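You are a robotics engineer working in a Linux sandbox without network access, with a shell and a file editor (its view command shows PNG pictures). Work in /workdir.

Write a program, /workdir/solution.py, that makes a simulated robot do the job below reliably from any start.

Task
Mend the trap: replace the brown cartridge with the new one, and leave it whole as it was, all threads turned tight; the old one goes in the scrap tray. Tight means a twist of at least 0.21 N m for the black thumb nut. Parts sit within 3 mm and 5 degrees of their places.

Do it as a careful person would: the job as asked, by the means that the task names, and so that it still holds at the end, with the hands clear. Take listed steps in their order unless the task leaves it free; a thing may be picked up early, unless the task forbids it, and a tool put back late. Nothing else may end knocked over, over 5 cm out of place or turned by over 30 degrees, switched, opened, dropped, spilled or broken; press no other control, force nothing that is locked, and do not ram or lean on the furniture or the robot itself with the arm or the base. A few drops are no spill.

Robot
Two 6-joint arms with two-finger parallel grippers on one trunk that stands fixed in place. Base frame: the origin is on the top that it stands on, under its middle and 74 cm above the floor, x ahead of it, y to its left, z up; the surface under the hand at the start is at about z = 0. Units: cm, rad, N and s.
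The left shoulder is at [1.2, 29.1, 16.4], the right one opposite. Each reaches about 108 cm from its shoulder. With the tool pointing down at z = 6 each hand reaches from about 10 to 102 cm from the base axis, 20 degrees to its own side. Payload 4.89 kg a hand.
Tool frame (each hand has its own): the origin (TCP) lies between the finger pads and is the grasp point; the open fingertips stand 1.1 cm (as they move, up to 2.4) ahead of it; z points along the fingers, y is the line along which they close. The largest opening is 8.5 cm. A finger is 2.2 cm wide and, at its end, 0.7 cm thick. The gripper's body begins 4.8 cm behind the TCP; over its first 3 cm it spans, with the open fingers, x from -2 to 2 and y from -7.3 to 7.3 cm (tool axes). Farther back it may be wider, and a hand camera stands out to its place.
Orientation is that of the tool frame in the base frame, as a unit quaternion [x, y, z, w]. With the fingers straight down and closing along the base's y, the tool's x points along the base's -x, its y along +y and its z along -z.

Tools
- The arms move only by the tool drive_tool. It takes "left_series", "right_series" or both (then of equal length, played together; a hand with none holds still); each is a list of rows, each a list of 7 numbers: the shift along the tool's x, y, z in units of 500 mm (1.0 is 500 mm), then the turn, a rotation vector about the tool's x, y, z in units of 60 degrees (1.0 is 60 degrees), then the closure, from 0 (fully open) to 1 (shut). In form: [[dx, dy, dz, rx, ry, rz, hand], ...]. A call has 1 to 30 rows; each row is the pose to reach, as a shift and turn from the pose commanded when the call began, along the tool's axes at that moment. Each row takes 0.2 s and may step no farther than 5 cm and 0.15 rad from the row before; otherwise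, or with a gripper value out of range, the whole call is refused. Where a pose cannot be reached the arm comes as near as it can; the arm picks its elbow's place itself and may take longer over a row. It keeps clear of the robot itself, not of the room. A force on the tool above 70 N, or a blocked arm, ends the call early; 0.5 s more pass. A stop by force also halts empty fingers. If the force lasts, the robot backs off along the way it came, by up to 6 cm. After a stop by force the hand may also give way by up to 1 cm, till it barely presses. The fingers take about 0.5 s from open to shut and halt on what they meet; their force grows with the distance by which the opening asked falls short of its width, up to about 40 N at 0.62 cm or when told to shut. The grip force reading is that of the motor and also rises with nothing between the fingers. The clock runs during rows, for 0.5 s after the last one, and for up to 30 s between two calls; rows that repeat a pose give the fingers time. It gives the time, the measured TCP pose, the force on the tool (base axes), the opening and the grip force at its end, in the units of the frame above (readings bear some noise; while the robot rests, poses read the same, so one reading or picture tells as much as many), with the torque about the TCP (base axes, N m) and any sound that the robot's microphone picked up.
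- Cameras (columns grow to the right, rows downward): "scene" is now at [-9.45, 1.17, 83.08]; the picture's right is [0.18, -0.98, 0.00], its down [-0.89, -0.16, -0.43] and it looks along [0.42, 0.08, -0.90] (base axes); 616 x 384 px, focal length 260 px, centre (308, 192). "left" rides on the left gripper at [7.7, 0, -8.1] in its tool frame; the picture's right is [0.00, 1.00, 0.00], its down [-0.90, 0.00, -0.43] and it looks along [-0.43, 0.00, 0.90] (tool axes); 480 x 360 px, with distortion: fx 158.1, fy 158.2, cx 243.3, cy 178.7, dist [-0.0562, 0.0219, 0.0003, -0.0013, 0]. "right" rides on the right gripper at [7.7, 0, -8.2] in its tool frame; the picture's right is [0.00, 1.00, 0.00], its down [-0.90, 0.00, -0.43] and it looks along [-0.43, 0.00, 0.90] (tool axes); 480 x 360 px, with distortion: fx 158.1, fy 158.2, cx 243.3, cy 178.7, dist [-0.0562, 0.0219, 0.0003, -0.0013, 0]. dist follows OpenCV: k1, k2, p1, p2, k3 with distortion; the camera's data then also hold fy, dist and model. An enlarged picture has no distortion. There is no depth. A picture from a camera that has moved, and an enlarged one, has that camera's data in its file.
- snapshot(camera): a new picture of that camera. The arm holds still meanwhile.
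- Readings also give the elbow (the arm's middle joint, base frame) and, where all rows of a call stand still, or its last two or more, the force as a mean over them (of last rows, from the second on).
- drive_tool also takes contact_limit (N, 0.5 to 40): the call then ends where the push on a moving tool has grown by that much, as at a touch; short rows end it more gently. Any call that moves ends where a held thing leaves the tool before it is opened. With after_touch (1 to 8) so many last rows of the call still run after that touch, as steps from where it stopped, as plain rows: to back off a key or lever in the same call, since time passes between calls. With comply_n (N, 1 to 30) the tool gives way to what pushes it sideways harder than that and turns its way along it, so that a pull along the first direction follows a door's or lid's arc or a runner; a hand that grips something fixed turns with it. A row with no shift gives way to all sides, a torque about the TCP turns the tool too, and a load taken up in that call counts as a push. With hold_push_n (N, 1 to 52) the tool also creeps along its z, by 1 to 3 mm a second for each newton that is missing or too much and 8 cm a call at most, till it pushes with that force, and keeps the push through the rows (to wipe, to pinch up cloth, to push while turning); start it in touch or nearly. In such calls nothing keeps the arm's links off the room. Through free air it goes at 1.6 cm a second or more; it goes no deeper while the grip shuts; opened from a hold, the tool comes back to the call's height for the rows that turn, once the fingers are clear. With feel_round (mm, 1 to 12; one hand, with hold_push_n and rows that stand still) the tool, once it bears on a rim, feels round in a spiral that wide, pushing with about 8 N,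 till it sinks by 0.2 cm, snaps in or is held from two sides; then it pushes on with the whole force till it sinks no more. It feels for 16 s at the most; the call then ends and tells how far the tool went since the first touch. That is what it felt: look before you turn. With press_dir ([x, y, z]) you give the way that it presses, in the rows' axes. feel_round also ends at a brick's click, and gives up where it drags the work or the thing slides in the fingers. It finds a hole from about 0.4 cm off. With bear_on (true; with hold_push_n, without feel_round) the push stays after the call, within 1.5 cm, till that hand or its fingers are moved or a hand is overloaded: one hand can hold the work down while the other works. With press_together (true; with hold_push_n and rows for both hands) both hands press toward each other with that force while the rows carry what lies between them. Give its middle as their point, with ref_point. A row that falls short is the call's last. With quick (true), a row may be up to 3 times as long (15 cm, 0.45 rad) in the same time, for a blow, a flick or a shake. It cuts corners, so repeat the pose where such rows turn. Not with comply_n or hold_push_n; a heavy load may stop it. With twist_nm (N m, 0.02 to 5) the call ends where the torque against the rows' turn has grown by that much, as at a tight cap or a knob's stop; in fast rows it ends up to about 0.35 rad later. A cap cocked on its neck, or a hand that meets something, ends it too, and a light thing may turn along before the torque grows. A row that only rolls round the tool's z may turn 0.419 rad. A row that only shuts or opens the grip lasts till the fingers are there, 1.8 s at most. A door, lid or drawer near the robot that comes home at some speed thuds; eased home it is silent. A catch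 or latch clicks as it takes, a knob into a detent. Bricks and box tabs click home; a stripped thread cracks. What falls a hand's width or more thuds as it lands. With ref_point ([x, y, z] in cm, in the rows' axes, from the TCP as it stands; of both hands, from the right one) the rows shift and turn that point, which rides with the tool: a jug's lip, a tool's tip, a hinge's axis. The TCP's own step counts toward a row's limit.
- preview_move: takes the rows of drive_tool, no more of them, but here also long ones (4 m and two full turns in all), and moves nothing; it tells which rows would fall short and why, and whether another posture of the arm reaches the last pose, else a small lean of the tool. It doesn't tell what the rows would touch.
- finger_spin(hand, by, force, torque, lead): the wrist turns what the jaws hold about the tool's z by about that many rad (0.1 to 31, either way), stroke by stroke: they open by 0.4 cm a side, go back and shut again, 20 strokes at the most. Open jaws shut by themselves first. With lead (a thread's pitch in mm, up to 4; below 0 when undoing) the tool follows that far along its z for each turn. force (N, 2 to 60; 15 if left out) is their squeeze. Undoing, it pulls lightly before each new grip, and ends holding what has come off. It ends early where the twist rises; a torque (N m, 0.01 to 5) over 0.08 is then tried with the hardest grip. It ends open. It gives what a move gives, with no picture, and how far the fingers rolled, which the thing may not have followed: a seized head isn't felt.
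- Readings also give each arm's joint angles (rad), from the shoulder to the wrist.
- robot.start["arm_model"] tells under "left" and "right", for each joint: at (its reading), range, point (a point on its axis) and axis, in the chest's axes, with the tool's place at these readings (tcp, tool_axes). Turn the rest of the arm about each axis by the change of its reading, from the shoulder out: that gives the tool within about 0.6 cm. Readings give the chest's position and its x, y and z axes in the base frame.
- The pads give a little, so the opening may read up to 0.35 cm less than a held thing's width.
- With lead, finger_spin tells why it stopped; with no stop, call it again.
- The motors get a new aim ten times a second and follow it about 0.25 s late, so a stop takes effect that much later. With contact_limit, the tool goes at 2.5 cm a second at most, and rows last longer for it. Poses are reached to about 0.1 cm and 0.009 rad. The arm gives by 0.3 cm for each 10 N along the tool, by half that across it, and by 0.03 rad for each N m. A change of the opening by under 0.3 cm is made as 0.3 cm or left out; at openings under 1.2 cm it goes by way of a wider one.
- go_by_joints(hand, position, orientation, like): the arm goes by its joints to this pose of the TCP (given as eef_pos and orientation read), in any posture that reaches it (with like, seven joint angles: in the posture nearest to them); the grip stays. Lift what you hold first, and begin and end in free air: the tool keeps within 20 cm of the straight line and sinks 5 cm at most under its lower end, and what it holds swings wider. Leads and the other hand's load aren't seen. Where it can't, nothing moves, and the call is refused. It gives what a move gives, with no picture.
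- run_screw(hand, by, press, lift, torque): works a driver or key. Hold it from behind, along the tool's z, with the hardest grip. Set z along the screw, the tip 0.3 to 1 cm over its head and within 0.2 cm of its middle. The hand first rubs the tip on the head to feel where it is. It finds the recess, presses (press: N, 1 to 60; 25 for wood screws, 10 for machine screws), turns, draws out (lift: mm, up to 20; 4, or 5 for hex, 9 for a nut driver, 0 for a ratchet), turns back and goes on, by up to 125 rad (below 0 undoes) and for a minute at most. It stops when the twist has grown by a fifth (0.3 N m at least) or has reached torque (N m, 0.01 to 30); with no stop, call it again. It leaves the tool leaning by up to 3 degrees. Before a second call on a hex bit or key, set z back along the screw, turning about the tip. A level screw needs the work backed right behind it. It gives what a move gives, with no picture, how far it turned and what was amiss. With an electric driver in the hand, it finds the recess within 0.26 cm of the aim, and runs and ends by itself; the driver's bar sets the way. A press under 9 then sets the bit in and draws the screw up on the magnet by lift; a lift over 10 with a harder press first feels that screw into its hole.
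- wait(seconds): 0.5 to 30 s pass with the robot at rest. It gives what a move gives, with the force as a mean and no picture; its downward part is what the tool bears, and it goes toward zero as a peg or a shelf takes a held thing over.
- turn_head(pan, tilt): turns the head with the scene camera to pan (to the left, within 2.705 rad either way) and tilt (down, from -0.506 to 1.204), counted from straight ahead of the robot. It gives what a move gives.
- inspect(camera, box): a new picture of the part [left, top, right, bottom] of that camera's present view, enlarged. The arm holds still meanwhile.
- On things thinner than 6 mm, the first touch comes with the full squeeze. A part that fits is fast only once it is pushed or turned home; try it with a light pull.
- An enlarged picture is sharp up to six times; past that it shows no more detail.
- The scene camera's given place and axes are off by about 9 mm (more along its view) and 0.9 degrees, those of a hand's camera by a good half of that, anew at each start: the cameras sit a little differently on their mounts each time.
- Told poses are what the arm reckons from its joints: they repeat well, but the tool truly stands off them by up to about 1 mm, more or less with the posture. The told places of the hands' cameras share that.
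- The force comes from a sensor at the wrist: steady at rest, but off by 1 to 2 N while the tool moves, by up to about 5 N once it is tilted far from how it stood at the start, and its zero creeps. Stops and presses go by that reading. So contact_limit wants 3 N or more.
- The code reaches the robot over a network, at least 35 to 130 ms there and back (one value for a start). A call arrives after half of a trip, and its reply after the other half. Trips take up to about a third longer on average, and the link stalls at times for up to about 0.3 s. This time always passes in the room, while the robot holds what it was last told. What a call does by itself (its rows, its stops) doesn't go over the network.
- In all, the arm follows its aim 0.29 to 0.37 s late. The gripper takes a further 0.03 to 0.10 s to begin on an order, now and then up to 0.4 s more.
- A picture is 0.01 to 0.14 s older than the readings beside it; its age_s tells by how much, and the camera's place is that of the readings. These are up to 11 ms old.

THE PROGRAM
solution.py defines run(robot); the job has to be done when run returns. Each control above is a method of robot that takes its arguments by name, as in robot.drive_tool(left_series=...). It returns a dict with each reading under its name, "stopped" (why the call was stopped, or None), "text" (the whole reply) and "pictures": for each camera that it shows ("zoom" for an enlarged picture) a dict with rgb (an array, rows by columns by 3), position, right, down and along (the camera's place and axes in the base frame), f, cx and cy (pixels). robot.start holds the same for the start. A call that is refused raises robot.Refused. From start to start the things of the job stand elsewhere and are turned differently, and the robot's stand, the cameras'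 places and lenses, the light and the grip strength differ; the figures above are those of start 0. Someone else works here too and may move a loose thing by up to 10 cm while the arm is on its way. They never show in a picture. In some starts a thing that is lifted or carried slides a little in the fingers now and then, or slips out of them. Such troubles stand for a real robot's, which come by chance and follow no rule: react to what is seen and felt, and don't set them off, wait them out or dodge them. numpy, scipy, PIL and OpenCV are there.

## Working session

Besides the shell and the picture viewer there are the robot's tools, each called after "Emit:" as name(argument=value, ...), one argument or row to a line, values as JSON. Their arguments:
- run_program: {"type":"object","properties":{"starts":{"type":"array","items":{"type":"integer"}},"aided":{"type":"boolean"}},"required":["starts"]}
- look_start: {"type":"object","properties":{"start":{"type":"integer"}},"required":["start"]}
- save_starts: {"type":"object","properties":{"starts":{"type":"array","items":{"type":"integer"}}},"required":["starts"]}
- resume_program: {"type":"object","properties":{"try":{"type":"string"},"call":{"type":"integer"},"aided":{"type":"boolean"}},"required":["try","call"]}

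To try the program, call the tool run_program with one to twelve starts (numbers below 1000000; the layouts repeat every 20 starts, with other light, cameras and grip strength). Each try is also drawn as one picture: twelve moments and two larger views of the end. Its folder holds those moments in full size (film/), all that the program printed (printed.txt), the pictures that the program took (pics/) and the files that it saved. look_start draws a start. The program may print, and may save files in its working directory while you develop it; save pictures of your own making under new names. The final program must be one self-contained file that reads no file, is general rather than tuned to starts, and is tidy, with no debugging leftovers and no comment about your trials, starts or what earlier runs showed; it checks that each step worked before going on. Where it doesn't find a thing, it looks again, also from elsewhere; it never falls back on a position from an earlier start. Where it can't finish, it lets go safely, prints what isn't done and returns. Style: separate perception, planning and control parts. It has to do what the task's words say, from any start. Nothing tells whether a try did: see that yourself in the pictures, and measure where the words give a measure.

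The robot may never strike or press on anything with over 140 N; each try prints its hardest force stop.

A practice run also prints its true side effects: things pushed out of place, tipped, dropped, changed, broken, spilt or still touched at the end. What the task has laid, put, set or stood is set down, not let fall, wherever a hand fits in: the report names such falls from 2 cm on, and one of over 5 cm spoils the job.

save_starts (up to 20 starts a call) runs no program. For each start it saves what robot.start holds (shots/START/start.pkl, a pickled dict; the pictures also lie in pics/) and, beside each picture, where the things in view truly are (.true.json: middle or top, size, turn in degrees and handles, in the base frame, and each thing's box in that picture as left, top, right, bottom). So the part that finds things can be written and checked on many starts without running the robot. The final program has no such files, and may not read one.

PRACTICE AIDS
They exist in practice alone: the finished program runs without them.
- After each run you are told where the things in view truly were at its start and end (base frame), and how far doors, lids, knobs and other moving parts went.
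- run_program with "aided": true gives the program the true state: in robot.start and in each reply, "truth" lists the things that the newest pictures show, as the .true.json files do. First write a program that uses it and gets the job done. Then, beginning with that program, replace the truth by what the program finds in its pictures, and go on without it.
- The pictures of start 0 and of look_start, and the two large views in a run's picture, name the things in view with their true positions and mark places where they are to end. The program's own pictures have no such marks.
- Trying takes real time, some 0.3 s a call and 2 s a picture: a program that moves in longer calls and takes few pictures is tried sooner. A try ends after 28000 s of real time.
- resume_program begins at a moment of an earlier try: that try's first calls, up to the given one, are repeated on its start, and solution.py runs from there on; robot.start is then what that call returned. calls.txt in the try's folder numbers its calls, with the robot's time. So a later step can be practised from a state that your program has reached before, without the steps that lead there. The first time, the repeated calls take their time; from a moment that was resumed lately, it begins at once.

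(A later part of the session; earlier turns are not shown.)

```bash
cd /workdir; cat src/a_*.py src/b_*.py
```

```text
"""Mend the trap: swap the brown cartridge for the new one and screw the trap tight again.

The program has five parts: the shapes of the things, perception, planning, control and the job.
Lengths are in cm, angles in rad, forces in N and twists in N m.
"""
from dataclasses import dataclass
from itertools import islice

import cv2
import numpy as np
from scipy import ndimage
from scipy.optimize import least_squares
from scipy.spatial.transform import Rotation

# ======================================================================================
# Shapes
# ======================================================================================

UP = np.array([0.0, 0.0, 1.0])


def spin(yaw):
    """The rotation matrix of a turn about the vertical."""
    c, s = np.cos(yaw), np.sin(yaw)
    return np.array([[c, -s, 0.0], [s, c, 0.0], [0.0, 0.0, 1.0]])


def turn_about(axis, angle):
    return Rotation.from_rotvec(angle * np.eye(3)[axis]).as_matrix()


def at(point, z):
    """The point moved up or down to the height z."""
    return np.array([point[0], point[1], z], float)


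def apart(a, b):
    """The level distance between two points."""
    return float(np.hypot(a[0] - b[0], a[1] - b[1]))


def wrap(angle, period=2 * np.pi):
    return (angle + period / 2) % period - period / 2


@dataclass
class Solid:
    """A box, or a cylinder about its own z, with its place in the base frame."""
    half: np.ndarray
    round: bool
    centre: np.ndarray
    axes: np.ndarray

    @property
    def upright(self):
        return self.axes[2, 2] > 0.9

    @property
    def lying(self):
        return abs(self.axes[2, 2]) < 0.1

    @property
    def top(self):
        return self.centre[2] + self.extent(UP)

    @property
    def foot(self):
        return self.centre[2] - self.extent(UP)

    @property
    def length_axis(self):
        """The direction of a lying cylinder's axis or of a box's length; a standing cylinder has none."""
        if not self.round:
            return self.axes[:, 0]
        return self.axes[:, 2] if self.lying else None

    def extent(self, direction):
        """How far it reaches from its centre in a direction."""
        x, y, z = np.abs(direction @ self.axes) * self.half
        return (np.hypot(x, y) if self.round else x + y) + z

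    def spans(self, points):
        """Which points lie over or under this level box."""
        return (np.abs((points - self.centre) @ self.axes)[..., :2] < self.half[:2]).all(axis=-1)

    def runs_into(self, other):
        """Whether the other solid reaches well into this one."""
        steps = np.linspace(-0.6, 0.6, 7)
        inner = self.to_base(np.stack(np.meshgrid(steps, steps, steps), axis=-1) * self.half)
        x, y, z = np.abs((inner - other.centre) @ other.axes / other.half).T
        return bool(np.any(np.maximum(np.hypot(x, y) if other.round else np.maximum(x, y), z) < 1))

    def moved(self, shift=(0, 0, 0), yaw=0.0):
        return Solid(self.half, self.round, self.centre + shift, spin(yaw) @ self.axes)

    def piece(self, radius, low, high):
        """The cylinder about the same axis between two heights above this one's foot end."""
        middle = self.to_base(((low + high) / 2 - self.half[2]) * UP)
        return Solid(np.array([radius, radius, (high - low) / 2]), True, middle, self.axes)

    def to_base(self, points):
        return points @ self.axes.T + self.centre

    def corners(self):
        """Points whose convex hull is the solid."""
        if self.round:
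            a = np.linspace(0, 2 * np.pi, 24, endpoint=False)
            flat = np.c_[np.cos(a), np.sin(a)]
        else:
            flat = np.array([[1, 1], [1, -1], [-1, -1], [-1, 1]])
        ends = [np.c_[flat, np.full(len(flat), z)] for z in (-1, 1)]
        return self.to_base(np.vstack(ends) * self.half)

    def edges(self, eye, spacing=0.25):
        """Points on the edges seen from the eye, the edges' directions there (both in the
        solid's own axes), and which of the points lie on its outline."""
        eye = (eye - self.centre) @ self.axes
        runs = self._round_edges(eye, spacing) if self.round else self._box_edges(eye, spacing)
        return (np.vstack([p for p, _, _ in runs]),
                np.vstack([np.broadcast_to(d, p.shape) for p, d, _ in runs]),
                np.concatenate([np.broadcast_to(o, len(p)) for p, _, o in runs]))

    def _round_edges(self, eye, spacing):
        radius, height = self.half[0], self.half[2]
        a = np.linspace(0, 2 * np.pi, int(2 * np.pi * radius / spacing), endpoint=False)
        out, along = np.c_[np.cos(a), np.sin(a), 0 * a], np.c_[-np.sin(a), np.cos(a), 0 * a]
        side_seen = out @ eye > radius
        runs = []
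        for end in (-1, 1):
            end_seen = end * eye[2] > height
            seen = side_seen | end_seen
            runs.append((radius * out[seen] + end * height * UP, along[seen],
                         (side_seen != end_seen)[seen]))
        distance = np.hypot(eye[0], eye[1])
        if distance > radius:
            steps = np.arange(spacing - height, height - spacing / 2, spacing)
            for side in (-1, 1):
                a = np.arctan2(eye[1], eye[0]) + side * np.arccos(radius / distance)
                runs.append((radius * spin(a)[:, 0] + np.outer(steps, UP), UP, True))
        return runs

    def _box_edges(self, eye, spacing):
        runs, unit = [], np.eye(3)
        for k in range(3):
            i, j = (k + 1) % 3, (k + 2) % 3
            count = max(1, int(2 * self.half[k] / spacing) - 1)
            steps = np.linspace(-self.half[k], self.half[k], count + 2)[1:-1]
            for si, sj in ((1, 1), (1, -1), (-1, 1), (-1, -1)):
                first, second = si * eye[i] > self.half[i], sj * eye[j] > self.half[j]
                if first or second:
                    middle = si * self.half[i] * unit[i] + sj * self.half[j] * unit[j]
                    runs.append((middle + np.outer(steps, unit[k]), unit[k], first != second))
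        return runs


def box(half_x, half_y, foot, top, place=(0, 0), yaw=0.0):
    return Solid(np.array([half_x, half_y, (top - foot) / 2]), False,
                 at(place, (foot + top) / 2), spin(yaw))


def drum(radius, foot, top, place=(0, 0)):
    return Solid(np.array([radius, radius, (top - foot) / 2]), True,
                 at(place, (foot + top) / 2), np.eye(3))


@dataclass(frozen=True)
class Kind:
    """A kind of loose part: its size, where it sits on the trap and how it is gripped."""
    name: str
    half: tuple      # half sizes, standing upright
    round: bool
    seat: float      # height of its foot on the trap
    hang: float      # how far its foot hangs under the grasp point
    opening: float   # the jaws' opening before the grip

    @property
    def height(self):
        return 2 * self.half[2]

    @property
    def width(self):
        return 2 * self.half[1]

    def standing(self, place, foot=0.0, yaw=0.0):
        return Solid(np.array(self.half), self.round, at(place, foot + self.half[2]), spin(yaw))

    def rest_poses(self):
        """The ways in which it can come to rest at the origin, upright first."""
        half, quarter = np.array(self.half), np.pi / 2
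        turns = ([(0, 0.0), (0, np.pi), (1, quarter), (1, -quarter)] if self.round else [(0, 0.0), (0, quarter)])
        return [Solid(half, self.round, np.abs(axes[2]) @ half * UP, axes)
                for axes in (turn_about(*turn) for turn in turns)]


NUT = Kind("thumb nut", (1.45, 1.45, 0.9), True, 11.5, 2.55, 4.4)
BAR = Kind("clamp bar", (5.8, 1.2, 0.6), False, 10.3, 2.55, 4.4)
HOOD = Kind("hood", (2.9, 2.9, 3.5), True, 3.3, 6.0, 7.6)
OLD = Kind("brown cartridge", (2.0, 2.0, 2.75), True, 3.3, 5.0, 6.0)
NEW = Kind("new cartridge", (2.0, 2.0, 2.75), True, 3.3, 5.0, 6.0)

STUD_OFFSET, STUD_TOP = 4.4, 12.8
THREAD_PITCH, THREAD_START = 0.125, 12.2    # a nut's foot is this high where the thread begins
TRAP_TOP = NUT.seat + NUT.height
NUT_HEAD, NUT_COLLAR = (1.45, 0.55, 1.8), (0.9, 0.0, 0.55)    # radius, from and to which height
BORE, BAR_HOLE = 0.9, 0.5                   # radii of the holes in a cartridge's foot and in the bar
HOOD_BAND = (2.9, 1.15)                     # radius and height of the blue band
RIBS = 24                                   # round a cartridge
TRAY_HALF, TRAY_FLOOR, TRAY_RIM = (8.5, 6.5), 0.4, 4.0


@dataclass
class Trap:
    """The trap's middle on the bench, and the direction of the line through its studs."""
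    place: np.ndarray
    yaw: float

    def stud(self, side):
        return self.place + side * STUD_OFFSET * spin(self.yaw)[:, 0]

    def base(self):
        """Plate, ports and body."""
        return [box(8.6, 5.05, 0.0, 0.3, self.place, self.yaw),
                box(8.9, 1.7, 0.3, 3.9, self.place, self.yaw),
                box(5.62, 4.46, 0.3, 3.9, self.place, self.yaw)]

    def posts(self):
        """The studs, and the spigot that takes the cartridge."""
        return [drum(0.4, 3.9, STUD_TOP, self.stud(side)) for side in (-1, 1)] + [drum(0.7, 3.9, 5.0, self.place)]

    def whole(self):
        """The solids of the whole trap from the bottom up; the fourth encloses the hood."""
        return self.base() + [drum(3.3, 3.9, BAR.seat, self.place).moved(yaw=self.yaw),
                              BAR.standing(self.place, BAR.seat, self.yaw),
                              NUT.standing(self.stud(-1), NUT.seat, self.yaw),
                              NUT.standing(self.stud(1), NUT.seat, self.yaw)]


# ======================================================================================
# Perception
# ======================================================================================

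HAND_MOUNT_ERROR = np.array([0.4] * 3 + [0.012] * 3)
SCENE_MOUNT_ERROR = np.array([1.0] * 3 + [0.016] * 3)


class View:
    """An undistorted picture with its camera; hiders are solids that block the sight."""

    def __init__(self, picture, mount=np.zeros(6), hiders=()):
        self.told_eye = np.array(picture["position"], float)
        self.told_axes = np.array([picture[key] for key in ("right", "down", "along")], float)
        self.focal = float(picture["f"])
        self.middle = np.array([picture["cx"], picture["cy"]], float)
        self.image = white_balanced(cv2.GaussianBlur(np.float32(picture["rgb"]), (0, 0), 0.8))
        self.hiders = list(hiders)
        self.remount(mount)

    def remount(self, mount):
        """Correct the told camera by a shift and a rotation vector, both in its own axes."""
        self.eye = self.told_eye + mount[:3] @ self.told_axes
        self.axes = Rotation.from_rotvec(mount[3:]).as_matrix() @ self.told_axes

    def project(self, points):
        local = (points - self.eye) @ self.axes.T
        return local[..., :2] / np.maximum(local[..., 2:], 0.5) * self.focal + self.middle

    def scale(self, point):
        """Pixels per cm at a point."""
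        return self.focal / max((point - self.eye) @ self.axes[2], 0.5)

    def sample(self, pixels, image=None, border=cv2.BORDER_REPLICATE):
        image = self.image if image is None else image
        if not pixels.size:
            return np.zeros(pixels.shape[:-1] + image.shape[2:], image.dtype)
        grid = np.float32(pixels).reshape(len(pixels), -1, 2)
        values = cv2.remap(image, grid, None, cv2.INTER_LINEAR, borderMode=border)
        return values.reshape(pixels.shape[:-1] + image.shape[2:])

    def cover(self, solids, margin=3, filled=True):
        """The mask of the pixels that the solids, or only their outlines, cover."""
        mask = np.zeros(self.image.shape[:2], np.uint8)
        for solid in solids:
            hull = cv2.convexHull(np.int32(np.round(self.project(solid.corners()))))
            if filled:
                cv2.fillConvexPoly(mask, hull, 1)
            cv2.polylines(mask, [hull], True, 1, 2 * margin + 1)
        return mask

    def open_to(self, target, others=()):
        """The mask of the pixels where nothing stands before the target point."""
        reach = np.linalg.norm(target - self.eye)
        nearer = [s for s in others if np.linalg.norm(s.centre - self.eye) < reach]
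        mask = 1 - self.cover(self.hiders + nearer)
        mask[:3] = mask[-3:] = mask[:, :3] = mask[:, -3:] = 0
        return mask

    def shows(self, pixels, mask):
        """Which pixels lie in the mask; those outside the picture count as its border."""
        columns, rows = np.moveaxis(np.clip(np.round(pixels), 0, np.array(mask.shape[::-1]) - 1).astype(int), -1, 0)
        return mask[rows, columns] > 0

    def takes_in(self, solid, others):
        """Whether the view would show nearly all of the solid."""
        return self.shows(self.project(solid.corners()), self.open_to(solid.centre, others)).mean() > 0.8

    def from_above(self, place, reach, z, scale):
        """The level plane at height z round a place: its points, their colours, which are seen."""
        steps = np.arange(-reach, reach, 1 / scale)
        x, y = np.meshgrid(place[0] + steps, place[1] + steps, indexing="ij")
        points = np.stack([x, y, np.full_like(x, z)], axis=-1)
        pixels = self.project(points)
        blur = 0.45 * self.scale(at(place, z)) / scale
        image = cv2.GaussianBlur(self.image, (0, 0), blur) if blur > 0.8 else self.image
        return points, self.sample(pixels, image), self.shows(pixels, self.open_to(self.eye))


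def white_balanced(image):
    """The image with its grey things, which are most of it, made truly grey."""
    pixels = image[::4, ::4].reshape(-1, 3) + 4
    spread = np.ptp(pixels, axis=1) / pixels.max(axis=1)
    grey = pixels[spread <= max(0.3, np.quantile(spread, 0.2))]
    return image / np.median(grey / grey.mean(axis=1, keepdims=True), axis=0).astype(np.float32)


def shares(colours):
    """Red, green and blue as parts of their sum."""
    return np.moveaxis((colours + 3) / (colours + 3).sum(axis=-1, keepdims=True), -1, 0)


def is_red(colours):
    red, green, blue = shares(colours)
    return (red > 0.5) & (green - blue < 0.4 * (red - blue))


def is_yellow(colours):
    red, green, blue = shares(colours)
    return (red - blue > 0.22) & (green - blue > 0.42 * (red - blue))


def edge_directions(image, floor):
    """Per pixel, the cosine and sine of twice the gradient's angle, fading where it is faint."""
    log = np.log(image + 12)
    du, dv = cv2.Sobel(log, -1, 1, 0) / 8, cv2.Sobel(log, -1, 0, 1) / 8
    field = np.stack([(du * du - dv * dv).sum(-1), (2 * du * dv).sum(-1)], axis=-1)
    return field / ((du * du + dv * dv).sum(-1, keepdims=True) + floor ** 2)


# ---- Fitting solids to edges ----------------------------------------------------------

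@dataclass
class Trace:
    """Points on a solid's edges (in its own axes), their pixels and the edges' normals there."""
    points: np.ndarray
    pixels: np.ndarray
    normals: np.ndarray

    def __getitem__(self, keep):
        return Trace(self.points[keep], self.pixels[keep], self.normals[keep])

    def misses(self, view, solid):
        """How far, in pixels, the solid's edges pass by the traced ones."""
        return ((view.project(solid.to_base(self.points)) - self.pixels) * self.normals).sum(axis=1)


def expected_edges(view, solid, mask, outline=True, top=False):
    """Where the solid's outline and the rim of its top show in the view."""
    points, directions, on_outline = solid.edges(view.eye)
    on_top = solid.to_base(points)[:, 2] > solid.top - 0.05
    keep = (on_outline & outline) | (on_top & top)
    points, directions = points[keep], directions[keep]
    pixels = view.project(solid.to_base(points))
    along = view.project(solid.to_base(points + 0.01 * directions)) - pixels
    normals = along[:, ::-1] * [1, -1] / (np.linalg.norm(along, axis=1, keepdims=True) + 1e-9)
    return Trace(points, pixels, normals)[view.shows(pixels, mask)]


def snapped(view, trace, reach, faintest=0.03):
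    """The trace moved onto the nearest clear edges within reach; points with none are left out."""
    steps = np.arange(-reach - 2, reach + 3)
    across = steps[None, :, None, None] * trace.normals[:, None, None]
    along = np.arange(-2, 3)[None, None, :, None] * (trace.normals[:, ::-1] * [1, -1])[:, None, None]
    profiles = view.sample(trace.pixels[:, None, None] + across + along).mean(axis=2)
    level = np.linalg.norm(profiles, axis=-1).mean(axis=1, keepdims=True) + 30
    slope = np.linalg.norm(profiles[:, 2:] - profiles[:, :-2], axis=-1) / level
    before, here, after = slope[:, :-2], slope[:, 1:-1], slope[:, 2:]
    nearness = np.exp(-0.5 * (steps[2:-2] / (0.6 * reach)) ** 2)
    merit = np.minimum(here, 0.25) * nearness * ((here > before) & (here >= after) & (here > faintest))
    best = np.arange(len(merit)), merit.argmax(axis=1)
    bend = np.minimum(before[best] - 2 * here[best] + after[best], -1e-9)
    offsets = steps[2:-2][best[1]] + np.clip(0.5 * (before[best] - after[best]) / bend, -0.5, 0.5)
    moved = Trace(trace.points, trace.pixels + offsets[:, None] * trace.normals, trace.normals)
    return moved[merit[best] > 0]


def trap_edges(view, solids):
    """The edges of the whole trap that show in the view, by the solid's number."""
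    traces = {}
    for number in (0, 2, 4, 5, 6):
        mask = view.open_to(view.eye) * (1 - view.cover(solids[number + 1:]))
        traces[number] = expected_edges(view, solids[number], mask, number >= 4, number <= 4)
    return traces


def slid_into_place(view, traces, reach):
    """The traces shifted and scaled as a whole to where they match the picture's edges best."""
    pixels = np.vstack([trace.pixels for trace in traces.values()])[::2]
    normals = np.vstack([trace.normals for trace in traces.values()])[::2]
    wanted = np.c_[normals[:, 0] ** 2 - normals[:, 1] ** 2, 2 * normals[:, 0] * normals[:, 1]]
    field = edge_directions(cv2.GaussianBlur(view.image, (0, 0), 1.5), 0.02)
    steps = np.linspace(-reach, reach, 2 * int(reach / 2) + 1)
    shifts = np.stack(np.meshgrid(steps, steps), axis=-1).reshape(-1, 2)
    middle, options = pixels.mean(axis=0), []
    for size in (0.95, 0.975, 1.0, 1.025, 1.05):
        moved = (middle + size * (pixels - middle))[None] + shifts[:, None]
        match = (view.sample(moved, field) * wanted).sum(axis=(1, 2))
        options.append((match.max(), size, shifts[match.argmax()]))
    _, size, shift = max(options, key=lambda option: option[0])
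    return {number: Trace(t.points, middle + size * (t.pixels - middle) + shift, t.normals)
            for number, t in traces.items()}


def calibrate(views, trap, mount_error, trap_error):
    """Fit the camera's mount and the trap's pose together to views of the whole trap.

    Returns both, and the share of the trap's edges that the worst view bears out."""
    guess = np.r_[np.zeros(6), trap.place[:2], trap.yaw]
    error = np.r_[mount_error, trap_error]

    def arranged(values):
        for view in views:
            view.remount(values[:6])
        return Trap(at(values[6:8], 0), values[8])

    def residuals(values, found):
        solids = arranged(values).whole()
        return np.concatenate([trace.misses(view, solids[number]) for view, number, trace in found]
                              + [(values - guess) / error])

    values = guess
    for stage, reach in enumerate((7, 7, 4, 3)):
        solids, found = arranged(values).whole(), []
        for view in views:
            traces = trap_edges(view, solids)
            if sum(len(trace.points) for trace in traces.values()) < 60:
                return values[:6], trap, 0.0
            if stage == 0:
                slack = 2.5 * np.hypot(mount_error[0], trap_error[0])
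                traces = slid_into_place(view, traces, min(slack * view.scale(solids[4].centre), 60))
            found += [(view, number, snapped(view, trace, reach)) for number, trace in traces.items()]
        values = least_squares(residuals, values, args=(found,), x_scale=error, loss="cauchy",
                               f_scale=0.25 * reach, max_nfev=30).x
    trap = arranged(values)
    return values[:6], trap, min(trap_support(view, trap) for view in views)


def trap_support(view, trap, numbers=(0, 2, 4, 5, 6), reach=2):
    """The share of the edges of these solids of the whole trap that the view bears out."""
    traces = [trace for number, trace in trap_edges(view, trap.whole()).items() if number in numbers]
    found = sum(len(snapped(view, trace, reach).points) for trace in traces)
    return found / max(sum(len(trace.points) for trace in traces), 1)


# ---- Coloured things ------------------------------------------------------------------

def coloured_patches(view, place, reach, z, test):
    """The patches of a colour in the plane at height z, the largest first, each as its bounding
    rectangle: middle, length, width and direction."""
    scale = 5
    points, colours, seen = view.from_above(place, reach, z, scale)
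    mask = cv2.morphologyEx(np.uint8(test(colours) & seen), cv2.MORPH_CLOSE, np.ones((3, 3)))
    count, labels, stats, _ = cv2.connectedComponentsWithStats(mask)
    patches = []
    for label in 1 + np.argsort(-stats[1:count, cv2.CC_STAT_AREA])[:8]:
        middle, (a, b), angle = cv2.minAreaRect(np.float32(points[labels == label][:, :2]))
        patches.append((at(middle, z), max(a, b), min(a, b), np.radians(angle + 90 * (a < b))))
    return patches


def spot_traps(view, place, reach):
    """Rough poses of what may be the whole trap, going by the red of its bar."""
    patches = coloured_patches(view, place, reach, BAR.seat + BAR.height / 2, is_red)
    return [Trap(at(middle, 0), wrap(yaw - np.pi / 2, np.pi) + np.pi / 2)
            for middle, length, width, yaw in patches if 4.5 < length < 14 and 1.3 < width < 5]


def find_tray(view, place, reach):
    for middle, length, width, yaw in coloured_patches(view, place, reach, 0.8 * TRAY_RIM, is_yellow):
        if abs(length - 2 * TRAY_HALF[0]) < 2.5 and abs(width - 2 * TRAY_HALF[1]) < 2.5:
            return box(*TRAY_HALF, 0.0, TRAY_RIM, middle, yaw)
    return None
```

```bash
cd /workdir; cat src/c_*.py src/d_*.py
```

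```text
# ---- Loose parts ----------------------------------------------------------------------

def ramp(value, low, high):
    return np.clip((value - low) / (high - low), 0, 1)


def circle(solid, radius, height, count):
    """Points round a cylinder's axis, at a height above its foot end."""
    a = np.linspace(0, 2 * np.pi, count, endpoint=False)
    return solid.to_base(np.c_[radius * np.cos(a), radius * np.sin(a), 0 * a + height - solid.half[2]])


def level_grid(reach, step):
    steps = np.arange(-reach, reach + step / 2, step)
    return np.array([(x, y, 0.0) for x in steps for y in steps])


def disc(radius):
    return cv2.getStructuringElement(cv2.MORPH_ELLIPSE, (2 * round(radius) + 1,) * 2)


def clue_maps(view, kind, scale, others):
    """Maps of the thinned edges' directions and of narrow blue lines, from blurred to sharp.
    The outlines of the other solids are no clues."""
    image = cv2.GaussianBlur(view.image, (0, 0), max(scale / 30, 0.3))
    if kind is NUT:     # its bright ribs would drown its outline
        image = cv2.morphologyEx(image, cv2.MORPH_OPEN, disc(0.2 * scale))
    steepness = edge_directions(image, 1.0) @ np.array([1, 1j])
    gradient = 2e4 * np.sqrt(steepness)
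    crests = cv2.Canny(np.int16(gradient.real), np.int16(gradient.imag), 1, 1, L2gradient=True) > 0
    faintest = (0.025 if kind in (HOOD, NEW) else 0.1) * min(1.0, np.sqrt(12 / scale))
    edges = edge_directions(image, faintest) * crests[..., None]
    blue = np.maximum(np.log((image[..., 2] + 12) / (image[..., 0] + 12)), -0.05)
    lines = ramp(cv2.morphologyEx(blue, cv2.MORPH_TOPHAT, disc(0.5 * scale)), 0.03, 0.12)
    seen, maps = view.open_to(view.eye) > view.cover(others, round(0.2 * scale), filled=False), []
    for blur in np.maximum(np.array([0.18, 0.1, 0.06]) * scale, 1.0):
        clues = cv2.GaussianBlur(np.float32(np.dstack([2.5 * blur * edges, lines]) * seen[..., None]), (0, 0), blur)
        clues[..., :2] /= np.maximum(np.linalg.norm(clues[..., :2], axis=-1, keepdims=True), 1)
        maps.append(clues)
    return maps


def expected_clues(view, kind, solid, spacing):
    """The points at which a part gives clues, and the weights of the maps' values there."""
    bodies, runs = [solid.piece(*NUT_HEAD) if kind is NUT else solid], []
    if kind is BAR and solid.upright:
        bodies += [drum(BAR_HOLE, solid.top - 0.01, solid.top, solid.to_base(np.array([x, 0, 0])))
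                   for x in (-STUD_OFFSET, STUD_OFFSET)]
    for body in bodies:
        points, directions, on_outline = body.edges(view.eye, spacing * np.clip(body.half[0] / 2.5, 0.5, 1))
        keep = on_outline | (kind in (NEW, HOOD))
        runs.append((body.to_base(points[keep]), directions[keep] @ body.axes.T))
    points, directions = map(np.vstack, zip(*runs))
    u, v = (view.project(points + 0.01 * directions) - view.project(points)).T
    length = np.hypot(u, v) + 1e-9
    weights = np.c_[v * v - u * u, -2 * u * v, 0 * u] / length[:, None] / length.sum()
    if kind is not HOOD:
        return points, weights
    band = circle(solid, *HOOD_BAND, int(18 / spacing))
    return np.vstack([points, band]), np.vstack([0.7 * weights, np.tile([0, 0, 0.6 / len(band)], (len(band), 1))])


def best_shift(view, clues, kind, solid, shifts, spacing):
    """The part shifted to where it fits the clues best, as (fit, solid); by chance the fit is 0."""
    points, weights = expected_clues(view, kind, solid, spacing)
    values = view.sample(view.project(points + shifts[:, None]), clues, cv2.BORDER_CONSTANT)
    fits = np.einsum("spk,pk->s", values, weights)
    return fits.max(), solid.moved(shifts[fits.argmax()])


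def fittest(options):
    return max(options, key=lambda option: option[0])


def rough_poses(view, clues, kind, places, poses):
    """For each patch of the places and each rest pose, the best fitting place and yaw, best first."""
    patches = np.unique(np.round((places - places.mean(axis=0)) / 5), axis=0, return_inverse=True)[1].ravel()
    guesses = []
    for spots in (places[patches == patch] for patch in range(patches.max() + 1)):
        middle = spots.mean(axis=0)
        for pose in poses:
            yaws = [0.0] if pose.length_axis is None else np.radians(np.arange(0, 180, 15))
            guesses.append(fittest(best_shift(view, clues, kind, pose.moved(middle, yaw), spots - middle, 0.5)
                                   for yaw in yaws))
    return [solid for _, solid in sorted(guesses, key=lambda guess: -guess[0])]


def refined(view, maps, kind, solid):
    """The pose shifted and turned to fit ever sharper maps, as (fit, solid)."""
    for clues, step in zip(maps, (0.15, 0.07, 0.025)):
        yaws = [0.0] if solid.length_axis is None else 0.4 * step * np.arange(-2, 3)
        fit, solid = fittest(best_shift(view, clues, kind, solid.moved(yaw=yaw), level_grid(3 * step, step), 0.25)
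                             for yaw in yaws)
    return fit, solid


def colours_of(view, solid, mask):
    """The colours within the solid's outline, and those of a strip round it."""
    pad = max(2, round(0.2 * view.scale(solid.centre)))
    inner = cv2.erode(view.cover([solid], 0), np.ones((pad + 1, pad + 1))) & mask
    strip = (view.cover([solid], 3 * pad) - view.cover([solid], pad)) & mask
    return view.image[inner > 0], view.image[strip > 0]


def ribbing(view, solid):
    """How clearly a cartridge's ribs show: the share of the stripes on its side that has their pitch."""
    eye = (view.eye - solid.centre) @ solid.axes
    seen = np.arccos(min(solid.half[0] / np.hypot(eye[0], eye[1]), 0.999))
    a, z = np.meshgrid(np.arctan2(eye[1], eye[0]) + np.linspace(-0.7, 0.7, 60) * seen, np.linspace(-0.7, 0.7, 12))
    pixels = view.project(solid.to_base(np.stack([np.cos(a), np.sin(a), z], axis=-1) * solid.half))
    log = np.log(view.sample(pixels).mean(axis=-1) + 12)
    stripes = (log - ndimage.gaussian_filter1d(log, 4, axis=1)).mean(axis=0)
    return np.sqrt(2) * abs(np.mean(stripes * np.exp(1j * RIBS * a[0]))) / (stripes.std() + 0.002)


def bore_agrees(view, clues, solid):
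    """How well the end of a cartridge that shows agrees with its pose: only the foot has a bore."""
    eye = (view.eye - solid.centre) @ solid.axes
    if abs(eye[2]) - solid.half[2] < 0.12 * np.linalg.norm(eye):
        return 0.5
    height = solid.half[2] * (1 + np.sign(eye[2]))
    fit, mouth = best_shift(view, clues, NEW, solid.piece(BORE, height - 0.01, height), level_grid(0.3, 0.1), 0.25)
    within, beside = (view.sample(view.project(circle(mouth, radius, 0.0, 24))).mean(axis=-1)
                      for radius in (0.6 * BORE, 1.5 * BORE))
    bore = ramp(fit, 0.2, 0.5) * ramp(np.quantile(within, 0.3) / np.median(beside), 0.95, 0.85)
    return bore if eye[2] < 0 else 1 - bore


def brass_agrees(view, solid):
    """How well the brass in the picture agrees with a nut's pose: its collar is brass, its top black."""
    collar = view.cover([solid.piece(*NUT_COLLAR)], 0) > 0
    top = np.zeros_like(collar)
    if (view.eye - solid.centre) @ solid.axes[:, 2] > solid.half[2]:
        collar &= view.cover([solid.piece(*NUT_HEAD)], 0) == 0
        top = view.cover([solid.piece(0.95, 1.79, 1.8)], 0) > view.cover([solid.piece(0.5, 1.79, 1.8)], 0)
    red, _, blue = shares(view.image[collar | top])
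    brass = ramp(red - blue, 0.06, 0.16)
    return np.where(collar[collar | top], brass, 1 - brass).sum() / max(len(brass), 1)


def likeness(view, clues, kind, solid, mask):
    """How far, from 0 to 1, the colours and marks in the picture are those of a part in this pose."""
    inside, around = colours_of(view, solid.piece(*NUT_HEAD) if kind is NUT else solid, mask)
    if min(len(inside), len(around)) < 20:
        return 0.0
    red, _, blue = np.quantile(shares(inside), 0.5, axis=1)
    brightness = np.median(inside.mean(axis=1)) / np.median(around.mean(axis=1))
    if kind is BAR:
        return ramp(is_red(inside).mean() - is_red(around).mean(), 0.3, 0.7)
    if kind is OLD:
        return ramp(red - blue, 0.08, 0.15) * ramp(brightness, 0.95, 0.75)
    if kind is NUT:
        black = np.ptp(shares(inside), axis=0) < 0.12
        return (ramp(brightness, 0.9, 0.7) * ramp(black.mean(), 0.1, 0.3) * ramp(blue - red, 0.09, 0.05)
                * (0.5 + 0.5 * brass_agrees(view, solid)))
    if kind is HOOD:
        return ramp(brightness, 0.5, 0.7) * ramp(brightness, 1.7, 1.35)
    return (ramp(abs(red - blue), 0.16, 0.1) * ramp(brightness, 0.55, 0.8)
            * (0.5 + 0.5 * ramp(ribbing(view, solid), 0.3, 0.6)) * (0.8 + 0.2 * bore_agrees(view, clues, solid)))


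def find_part(view, kind, places, poses, others):
    """The best sighting, as (merit, solid), of a part that rests on one of these places in one of
    these poses, clear of the other solids."""
    sightings = [(0.0, None)]
    places = places[view.shows(view.project(places + kind.half[2] * UP), view.open_to(view.eye))]
    if len(places):
        maps = clue_maps(view, kind, view.scale(np.median(places, axis=0) + kind.half[2] * UP), others)
        guesses = (guess for guess in rough_poses(view, maps[0], kind, places, poses)
                   if not any(guess.runs_into(other) for other in others))
        for fit, solid in (refined(view, maps, kind, guess) for guess in islice(guesses, 24)):
            merit = fit * likeness(view, maps[1], kind, solid, view.open_to(solid.centre, others))
            sightings.append((merit * (1.0 if solid.upright else 0.8 if kind is HOOD else 0.9), solid))
    return fittest(sightings)


# ---- Everything else on the bench -----------------------------------------------------

def bare_bench(view, place, reach, known):
    """Points of the bench round a place, and which of them are bare: part of the one wide, smooth
    surface in the picture, or hidden by the known solids."""
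    scale = 4
    points, colours, seen = view.from_above(place, reach, 0.0, scale)
    log = cv2.GaussianBlur(np.log(colours + 12), (0, 0), 0.8)
    slope = np.sqrt((cv2.Sobel(log, -1, 1, 0) ** 2 + cv2.Sobel(log, -1, 0, 1) ** 2).mean(-1)) / 8
    hidden = seen & view.shows(view.project(points), view.cover(known, round(1.3 * view.scale(at(place, 0)))))
    rough = cv2.morphologyEx(np.uint8((slope > 0.028) & ~hidden), cv2.MORPH_CLOSE, np.ones((7, 7)))
    regions, _ = ndimage.label((rough == 0) & seen)
    bare = regions == 1 + np.bincount(regions.ravel(), minlength=2)[1:].argmax()
    return points, ~ndimage.binary_opening(~bare, np.ones((5, 5)))


# ======================================================================================
# Planning
# ======================================================================================

TIP = 2.4            # the fingertips stand at most this far ahead of the grasp point
SHOULDER, WRIST_RADIUS = np.array([1.2, -29.1, 16.4]), 5.5
YAWS = np.radians(np.arange(-105, 196, 15))
LEANS = np.radians([-35.0, 55.0])    # a quarter turn apart; the first brings the camera down


def tool_axes(yaw, lean=0.0):
    """The tool's axes: fingers down, leant about the line along which they close, then turned."""
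    return spin(yaw) @ turn_about(1, np.pi + lean)


def hand_blocks(opening):
    """The hand as boxes in the tool frame, each as its (low, high) along x, y and z."""
    blocks = [((-2.0, 2.0), (-7.3, 7.3), (-12.0, -4.8)),
              ((-4.5, 4.5), (-4.5, 4.5), (-12.0, -7.5)),
              ((2.0, 10.0), (-2.5, 2.5), (-12.0, -6.0)),
              ((-6.0, 6.0), (-6.0, 6.0), (-24.0, -12.0))]
    for side in (-1, 1):
        for half, thickness, z in ((1.1, 0.8, (0.5, TIP)), (1.3, 1.6, (-1.3, 0.5)), (2.0, 3.0, (-4.8, -1.3))):
            blocks.append(((-half, half), sorted((side * opening / 2, side * (opening / 2 + thickness))), z))
    return np.array(blocks)


def finger_solids(position, axes, opening):
    """The fingers and their knuckles, which hide part of the hand camera's view."""
    blocks = hand_blocks(opening)
    return [Solid(np.ptp(block, axis=1) / 2, False, position + axes @ block.mean(axis=1), axes)
            for block in (blocks[0], *blocks[4:])]


def wrist_joints(position, axes):
    """The middles of the right wrist's three housings, which reach out toward the shoulder."""
    outer = position - 24.2 * axes[:, 2]
    across = spin(heading(outer - SHOULDER))[:, 1]
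    inward = np.cross(across, axes[:, 2])
    inner = outer + 10.0 * inward / np.linalg.norm(inward)
    return outer, inner, inner - 12.7 * across


def skin(blocks):
    """Points about 1 cm apart through the blocks."""
    grids = [np.meshgrid(*(np.linspace(low, high, int(np.ceil(high - low)) + 1) for low, high in block))
             for block in blocks]
    return np.vstack([np.stack(grid, axis=-1).reshape(-1, 3) for grid in grids])


class Room:
    """How high things stand over the bench, on a grid, and how much space that leaves the hand."""
    CELL, LEVEL, TALLEST = 0.5, 1.0, 27.0

    def __init__(self, corner, heights):
        self.corner, self.heights = corner, heights
        self._gaps = {}

    @classmethod
    def from_bare(cls, points, bare):
        """What is not bare bench counts as the higher the farther it reaches from bare bench."""
        stride = round(cls.CELL / (points[1, 0, 0] - points[0, 0, 0]))
        depth = ndimage.distance_transform_edt(~bare[::stride, ::stride]) * cls.CELL
        return cls(points[0, 0, :2], np.where(depth > 0, np.minimum(3 + 1.5 * depth, cls.TALLEST), 0))

    def including(self, solids, tray=None):
        heights = self.heights.copy()
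        for solid in solids:
            heights = np.maximum(heights, self._footprint(solid, -1) * solid.top)
        if tray is not None:
            heights = np.maximum(heights, self._footprint(tray, 2) * TRAY_RIM)
        return Room(self.corner, heights)

    def _footprint(self, solid, line):
        cells = (solid.corners()[:, :2] - self.corner) / self.CELL
        hull = cv2.convexHull(np.int32(np.round(cells[:, ::-1])))
        return cv2.drawContours(np.zeros(self.heights.shape, np.uint8), [hull], 0, 1, line)

    def gap(self, points, level):
        """The level distance from the points to whatever stands higher than the level."""
        if level not in self._gaps:
            taken = np.pad(self.heights > level, 1, constant_values=level < self.TALLEST)
            free = ndimage.distance_transform_edt(~taken) - ndimage.distance_transform_edt(taken)
            self._gaps[level] = free[1:-1, 1:-1] * self.CELL if taken.any() else self.heights * 0 + 99
        cells = np.clip(np.round((points[..., :2] - self.corner) / self.CELL).astype(int),
                        0, np.array(self.heights.shape) - 1)
        return self._gaps[level][cells[..., 0], cells[..., 1]]

    def clearance(self, positions, yaw, opening, lean=0.0):
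        """The least level gap round the hand at these positions, all of one height."""
        positions = np.atleast_2d(positions)
        points = skin(hand_blocks(opening)) @ tool_axes(yaw, lean).T
        levels = np.maximum(np.floor((points[:, 2] + positions[0, 2] - 0.3) / self.LEVEL), 0) * self.LEVEL
        columns, lowest = np.round(points[:, :2]), np.argsort(levels)
        lowest = lowest[np.unique(columns[lowest], axis=0, return_index=True)[1]]
        points, levels = points[lowest], levels[lowest]
        return np.min([self.gap(positions[:, None] + points[levels == level], level).min(axis=1)
                       for level in np.unique(levels)], axis=0)

    def lets_lean(self, position, yaw, lean):
        """Whether the wrist, which comes down as the hand leans, stays clear."""
        return all(joint[2] > WRIST_RADIUS + 4 and self.gap(joint, np.floor(joint[2] - WRIST_RADIUS)) > WRIST_RADIUS
                   for joint in wrist_joints(position, tool_axes(yaw, lean)))


def aligned_yaws(direction, period=np.pi):
    """The hand's yaws at which its x lies along a level direction."""
    options = direction + period * np.arange(-4, 5)
    return options[(options > YAWS[0] - 0.3) & (options < YAWS[-1] + 0.1)]


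def heading(vector):
    return float(np.arctan2(vector[1], vector[0]))


def ranked_yaws(room, position, opening, options, now, former=None):
    """The yaws by merit: room for the hand first, then a short turn from the present one.
    The yaw of a former grip comes first if there is room for it, so that the part is not turned."""
    def merit(yaw):
        gap = min(room.clearance(position, yaw, opening)[0], 3.0)
        same = former is not None and abs(yaw - former) < 0.13 and gap > 0.5
        return gap - 0.15 * abs(yaw - now) + 4 * same
    return sorted(map(float, options), key=merit, reverse=True)


def stroke_start(now, low, high, former):
    """The yaw within a range at which to grip: a whole number of half turns from the former grip
    if there is such a yaw, and otherwise the nearest to the present one."""
    options = [] if former is None else former + np.pi * np.arange(-3, 4)
    return float(min([yaw for yaw in options if low - 0.05 < yaw < high + 0.05],
                     key=lambda yaw: abs(yaw - now), default=np.clip(now, low, high)))


def resting_places(bench, supports, place, reach):
    """Points round a place on which a part may rest: on bare bench, or on top of a support."""
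    points = level_grid(reach, 0.3)
    points = points[np.linalg.norm(points, axis=1) <= reach] + at(place, 0)
    free = np.ones(len(points), bool) if bench is None else bench.gap(points, 0.0) > -1.5
    for support in supports:
        over = support.spans(points)
        points[over, 2], free = support.top, free | over
    return points[free]


def grasp_point(kind, solid):
    """Where to take a part from above."""
    hang = kind.hang if solid.upright else TIP + max(0.15, solid.centre[2] - solid.foot - 1.2)
    return at(solid.centre, solid.foot + hang)


def tipping_moves(solid, yaw):
    """How to give a cylinder a quarter turn toward upright: the (position, lean) at which to grip it
    and at which to set it down again, how far to lift it in between, and its pose afterwards."""
    ahead = spin(yaw)[:, 0]
    first, second = LEANS[::-1] if solid.axes[:, 2] @ ahead > 0.5 else LEANS
    turn = spin(yaw) @ turn_about(1, second - first) @ spin(-yaw)
    rising = turn.T @ UP
    height, new_height = solid.extent(UP), solid.extent(rising)
    # The fingertips point into the corner between the face that is down and the one that will be.
    tips = (0.15 + 1.1 * abs(np.sin(first)) - height) * UP + (0.15 + 1.1 * np.cos(first) - new_height) * rising
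    along = tool_axes(yaw, first)[:, 2]
    offset = tips - (TIP + max(tips @ along - 1.2, 0)) * along
    tipped = Solid(solid.half, True, at(solid.centre, solid.foot + new_height), turn @ solid.axes)
    lift = np.hypot(height, new_height) - min(height, new_height) + 1.2
    return (solid.centre + offset, first), (tipped.centre + turn @ offset, second), lift, tipped


def finger_room(kind, spot, yaw):
    """The piece of bench that a part and the open fingers take up when it is set down."""
    return box(kind.half[0] + 0.5, kind.opening / 2 + 2.0, 0.0, 1.0, spot, yaw)


def hand_poses(held, spot, yaw):
    """The (position, yaw, lean) that the hand goes through to leave a held part upright at a spot."""
    poses, solid = [(spot, yaw, 0.0)], held.moved(spot, yaw)
    while solid.round and not solid.upright:
        *moves, _, solid = tipping_moves(solid, yaw)
        poses += [(position, yaw, lean) for position, lean in moves]
    return poses


def parking_spots(room, booked, kind, held, near):
    """Poses (position, yaw) for setting a part down on bare bench that is not booked, the best first.
    held is the part's pose about the grasp point of a hand at yaw 0."""
    floor = room.including(booked)
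    spots = level_grid(26.0, 1.0) + at(near, -held.foot)
    spots = spots[floor.gap(spots, 0.0) > kind.half[1] + 1.0]
    cost = np.linalg.norm(spots - near, axis=1) / 12
    ranked = []
    for yaw in YAWS[1::3] if len(spots) else ():
        margins = [floor.gap(spots[:, None] + held.moved(yaw=yaw).corners(), 0.0).min(axis=1) - 0.5]
        margins += [room.clearance(spots * [1, 1, 0] + position, yaw, kind.opening, lean)
                    for position, _, lean in hand_poses(held, -held.foot * UP, yaw)]
        margin = np.min(margins, axis=0)
        ranked += [(price, spot, float(yaw)) for price, spot, room_left
                   in zip(cost - np.minimum(margin, 2.5), spots, margin) if room_left > 0.7]
    chosen = []
    for _, spot, yaw in sorted(ranked, key=lambda entry: entry[0]):
        if (all(apart(spot, other) > 2.5 or abs(yaw - other_yaw) > 1 for other, other_yaw in chosen)
                and all(room.lets_lean(*pose) for pose in hand_poses(held, spot, yaw)[1:])):
            chosen.append((spot, yaw))
            yield spot, yaw
```

```bash
cd /workdir; cat src/e_*.py
```

```text
# ======================================================================================
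# Control
# ======================================================================================

FULL_OPENING = 8.5
STROKE = 2.8         # the wrist rolls this far to either side of its middle
SHORT_STROKE = 2.4   # a turn that leaves half a turn of that range for choosing the grip
GIVE = 0.03          # cm that the arm gives along the tool for each newton


class Setback(Exception):
    """A step did not work; it may be tried again."""


class Slipped(Setback):
    """The held part has left the fingers."""


class Hand:
    """One arm and its gripper, moved to poses given by position, yaw and lean."""

    def __init__(self, robot, side):
        self.robot, self.side = robot, side
        self.held_width = None
        self.note(robot.start)
        self.closure = float(np.clip(1 - self.width / FULL_OPENING, 0, 1))
        self.yaw = self.lean = 0.0
        self.resync(self.yaw)

    def note(self, reply):
        side = self.side
        self.position = np.array(reply[f"{side}_eef_pos"], float)
        self.axes = Rotation.from_quat(reply[f"{side}_orientation"]).as_matrix()
        self.width = reply[f"{side}_width"]
        self.force = np.array(reply.get(f"{side}_mean force", reply[f"{side}_contact_force"]), float)
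        self.wrist = reply[f"{side}_joint angles"][-1]
        return reply

    def resync(self, near_yaw):
        """Take the measured pose for the commanded one, as after a stop."""
        self.aim, self.aim_axes = self.position.copy(), self.axes
        self.yaw = near_yaw + wrap(heading(self.axes[:, 1]) - np.pi / 2 - near_yaw)

    def _series(self, rows):
        return {f"{self.side}_series": [[*map(float, np.r_[shift / 50, turn / np.radians(60)]), self.closure]
                                        for shift, turn in rows]}

    def _drive(self, rows, **guards):
        return self.note(self.robot.drive_tool(**self._series(rows), **guards)).get("stopped")

    def _check_hold(self):
        if self.held_width and self.width < 0.5 * self.held_width:
            self.held_width = None
            raise Slipped("the part slipped out of the fingers")

    def _row(self, pose):
        """The shift and turn from the commanded pose to this one, going the way the yaw goes."""
        turn = Rotation.from_matrix(self.aim_axes.T @ tool_axes(*pose[3:])).as_rotvec()
        if abs(pose[3] - self.yaw) > 2 and (turn @ self.aim_axes[2]) * (pose[3] - self.yaw) < 0:
            turn = turn * (1 - 2 * np.pi / np.linalg.norm(turn))
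        return (pose[:3] - self.aim) @ self.aim_axes, turn

    @staticmethod
    def _way(start, end, step, turn):
        count = max(1, int(np.ceil(max(np.linalg.norm(end[:3] - start[:3]) / step,
                                       np.linalg.norm(end[3:] - start[3:]) / turn))))
        return list(np.linspace(start, end, count + 1)[1:])

    def glide(self, position=None, yaw=None, lean=None, step=4.0, rest=1, **guards):
        """Move straight to a pose. Returns why the move was stopped, if it was."""
        start = np.r_[self.aim, self.yaw, self.lean]
        end = np.r_[self.aim if position is None else position,
                    self.yaw if yaw is None else yaw, self.lean if lean is None else lean]
        way = self._way(start, end, step, 0.135) + [end] * rest
        stopped = None
        while way and not stopped:
            poses, way, before = way[:30], way[30:], self.yaw
            stopped = self._drive([self._row(pose) for pose in poses], **guards)
            self.aim, (self.yaw, self.lean) = poses[-1][:3], poses[-1][3:]
            self.aim_axes = tool_axes(self.yaw, self.lean)
            if stopped or "hold_push_n" in guards:
                self.resync((before + self.yaw) / 2)
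            self._check_hold()
        return stopped

    def move(self, position=None, yaw=None, lean=None, step=4.0):
        """Move through free air."""
        rolling = position is None and lean is None and not self.lean
        position, yaw = self.aim if position is None else position, self.yaw if yaw is None else yaw
        stopped = self.roll(yaw) if rolling else self.glide(position, yaw, lean, step)
        if not stopped and self._miss() > 0.2:
            self.resync(self.yaw)
            stopped = self.glide(position, yaw, lean, step)
        if stopped or self._miss() > 0.6:
            self.resync(self.yaw)
            raise Setback(f"the arm did not get where it should ({stopped or 'out of reach'})")

    def _miss(self):
        """How far the tool, or a point 10 cm from it, is from where it was sent."""
        askew = Rotation.from_matrix(self.axes.T @ self.aim_axes).magnitude()
        return max(np.linalg.norm(self.position - self.aim), 10 * askew)

    def settle(self):
        """Take out what the arm's friction has left between the aim and the measured place."""
        aim = self.aim
        if apart(self.position, aim) > 0.08:
            self.glide(aim + 0.6 * at(aim - self.position, 0))
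            self.aim = aim

    def lower(self, z, limit=4.0, slow=2.5):
        """Go straight down to a height, the last part slowly. Returns whether it touched first."""
        if self.aim[2] > z + slow + 0.5 and self.glide(at(self.aim, z + slow), step=0.5, rest=0,
                                                       contact_limit=limit):
            return True
        return bool(self.glide(at(self.aim, z), step=0.25, contact_limit=limit))

    def roll(self, yaw, pitch=0.0, step=0.41, **guards):
        """Turn about the upright tool's axis, rising by a thread's pitch for each turn."""
        start, count = self.yaw, max(1, int(np.ceil(abs(yaw - self.yaw) / step)))
        turns = np.r_[np.linspace(0, yaw - start, count + 1)[1:], yaw - start]
        stopped = self._drive([(-UP * turn * pitch / (2 * np.pi), -UP * turn) for turn in turns], **guards)
        self.aim = self.aim + UP * turns[-1] * pitch / (2 * np.pi)
        self.aim_axes, self.yaw = self.aim_axes @ spin(-turns[-1]), yaw
        if stopped:
            self.rest()
            self.resync((start + yaw) / 2)
        self._check_hold()
        return stopped

    def rest(self):
        """Stand still for a moment, so that the arm and the fingers catch up."""
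        return self._drive([(np.zeros(3), np.zeros(3))] * 3)

    def roll_range(self):
        """The least and the greatest yaw for a stroke of the wrist where the hand now is."""
        middle = self.yaw + self.wrist
        return middle - STROKE, middle + STROKE

    def jaws(self, opening):
        self.held_width = None
        self.closure = float(np.clip(1 - opening / FULL_OPENING, 0, 1))
        if self.rest():
            self.resync(self.yaw)

    def grip(self, width, slack=0.35):
        """Shut the fingers. Returns whether they hold something of that width."""
        self.jaws(0)
        if abs(self.width - width) <= slack:
            self.held_width = width
        return self.held_width is not None

    def pull(self, shift):
        """The force with which the held part resists a small shift; the hand then goes back."""
        start = self.aim
        self.glide(rest=2)
        place, force, way = self.position, self.force, shift / np.linalg.norm(shift)
        self.glide(start + shift, step=0.15, rest=2)
        felt = (force - self.force) @ way
        shortfall = (shift - (self.position - place)) @ way
        self.glide(start)
        return (felt + shortfall / GIVE) / 2

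    def feel_in(self):
        """Feel round under a light push until the held part sinks in or is held from two sides."""
        self.glide(rest=2, hold_push_n=10, feel_round=4)

    def reaches(self, poses):
        """Whether the arm can go through these (position, yaw, lean) in turn."""
        start, rows = np.r_[self.aim, self.yaw, self.lean], []
        for position, yaw, lean in poses:
            end = np.r_[position, yaw, lean]
            rows += [self._row(pose) for pose in self._way(start, end, 15.0, 1.0)]
            start = end
        return "every row is in reach" in self.robot.preview_move(**self._series(rows[:30]))["text"]


class Eyes:
    """Takes enlarged pictures of a place with the hand's camera or the scene camera."""

    def __init__(self, robot, hand):
        self.robot, self.hand = robot, hand
        self.hand_mount, self.scene_mount = np.zeros(6), np.zeros(6)
        start = robot.start["pictures"][hand.side]
        self._lens = start
        self._eye = (np.array(start["position"]) - hand.position) @ hand.axes
        self._axes = np.array([start[key] for key in ("right", "down", "along")]) @ hand.axes
        self._scene = robot.start["pictures"]["scene"]

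    def turn_head(self, pan, tilt):
        self.hand.note(self.robot.turn_head(pan=pan, tilt=tilt))
        self._scene = self.robot.snapshot(camera="scene")["pictures"]["scene"]

    def _zoom(self, camera, whole, pixel, half_height):
        rows, columns = whole["rgb"].shape[:2]
        half = np.array([columns, rows]) * np.clip(half_height / rows, 1 / 12, 0.5)
        middle = np.clip(pixel, half, np.array([columns, rows]) - half)
        frame = [int(value) for value in np.r_[middle - half, middle + half]]
        return self.robot.inspect(camera=camera, box=frame)["pictures"]["zoom"]

    def from_hand(self, point, reach):
        hand, lens = self.hand, self._lens
        local = self._axes @ ((point - hand.position) @ hand.axes - self._eye)
        depth = max(local[2], 1.0)
        pixel = lens["f"] * local[:2] / depth + (lens["cx"], lens["cy"])
        picture = self._zoom(hand.side, lens, pixel, lens["f"] * reach / depth)
        return View(picture, self.hand_mount, finger_solids(hand.position, hand.axes, hand.width))

    def from_head(self, point, reach):
        whole = View(self._scene, self.scene_mount)
        picture = self._zoom("scene", self._scene, whole.project(point), whole.scale(point) * reach)
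        return View(picture, self.scene_mount)
```

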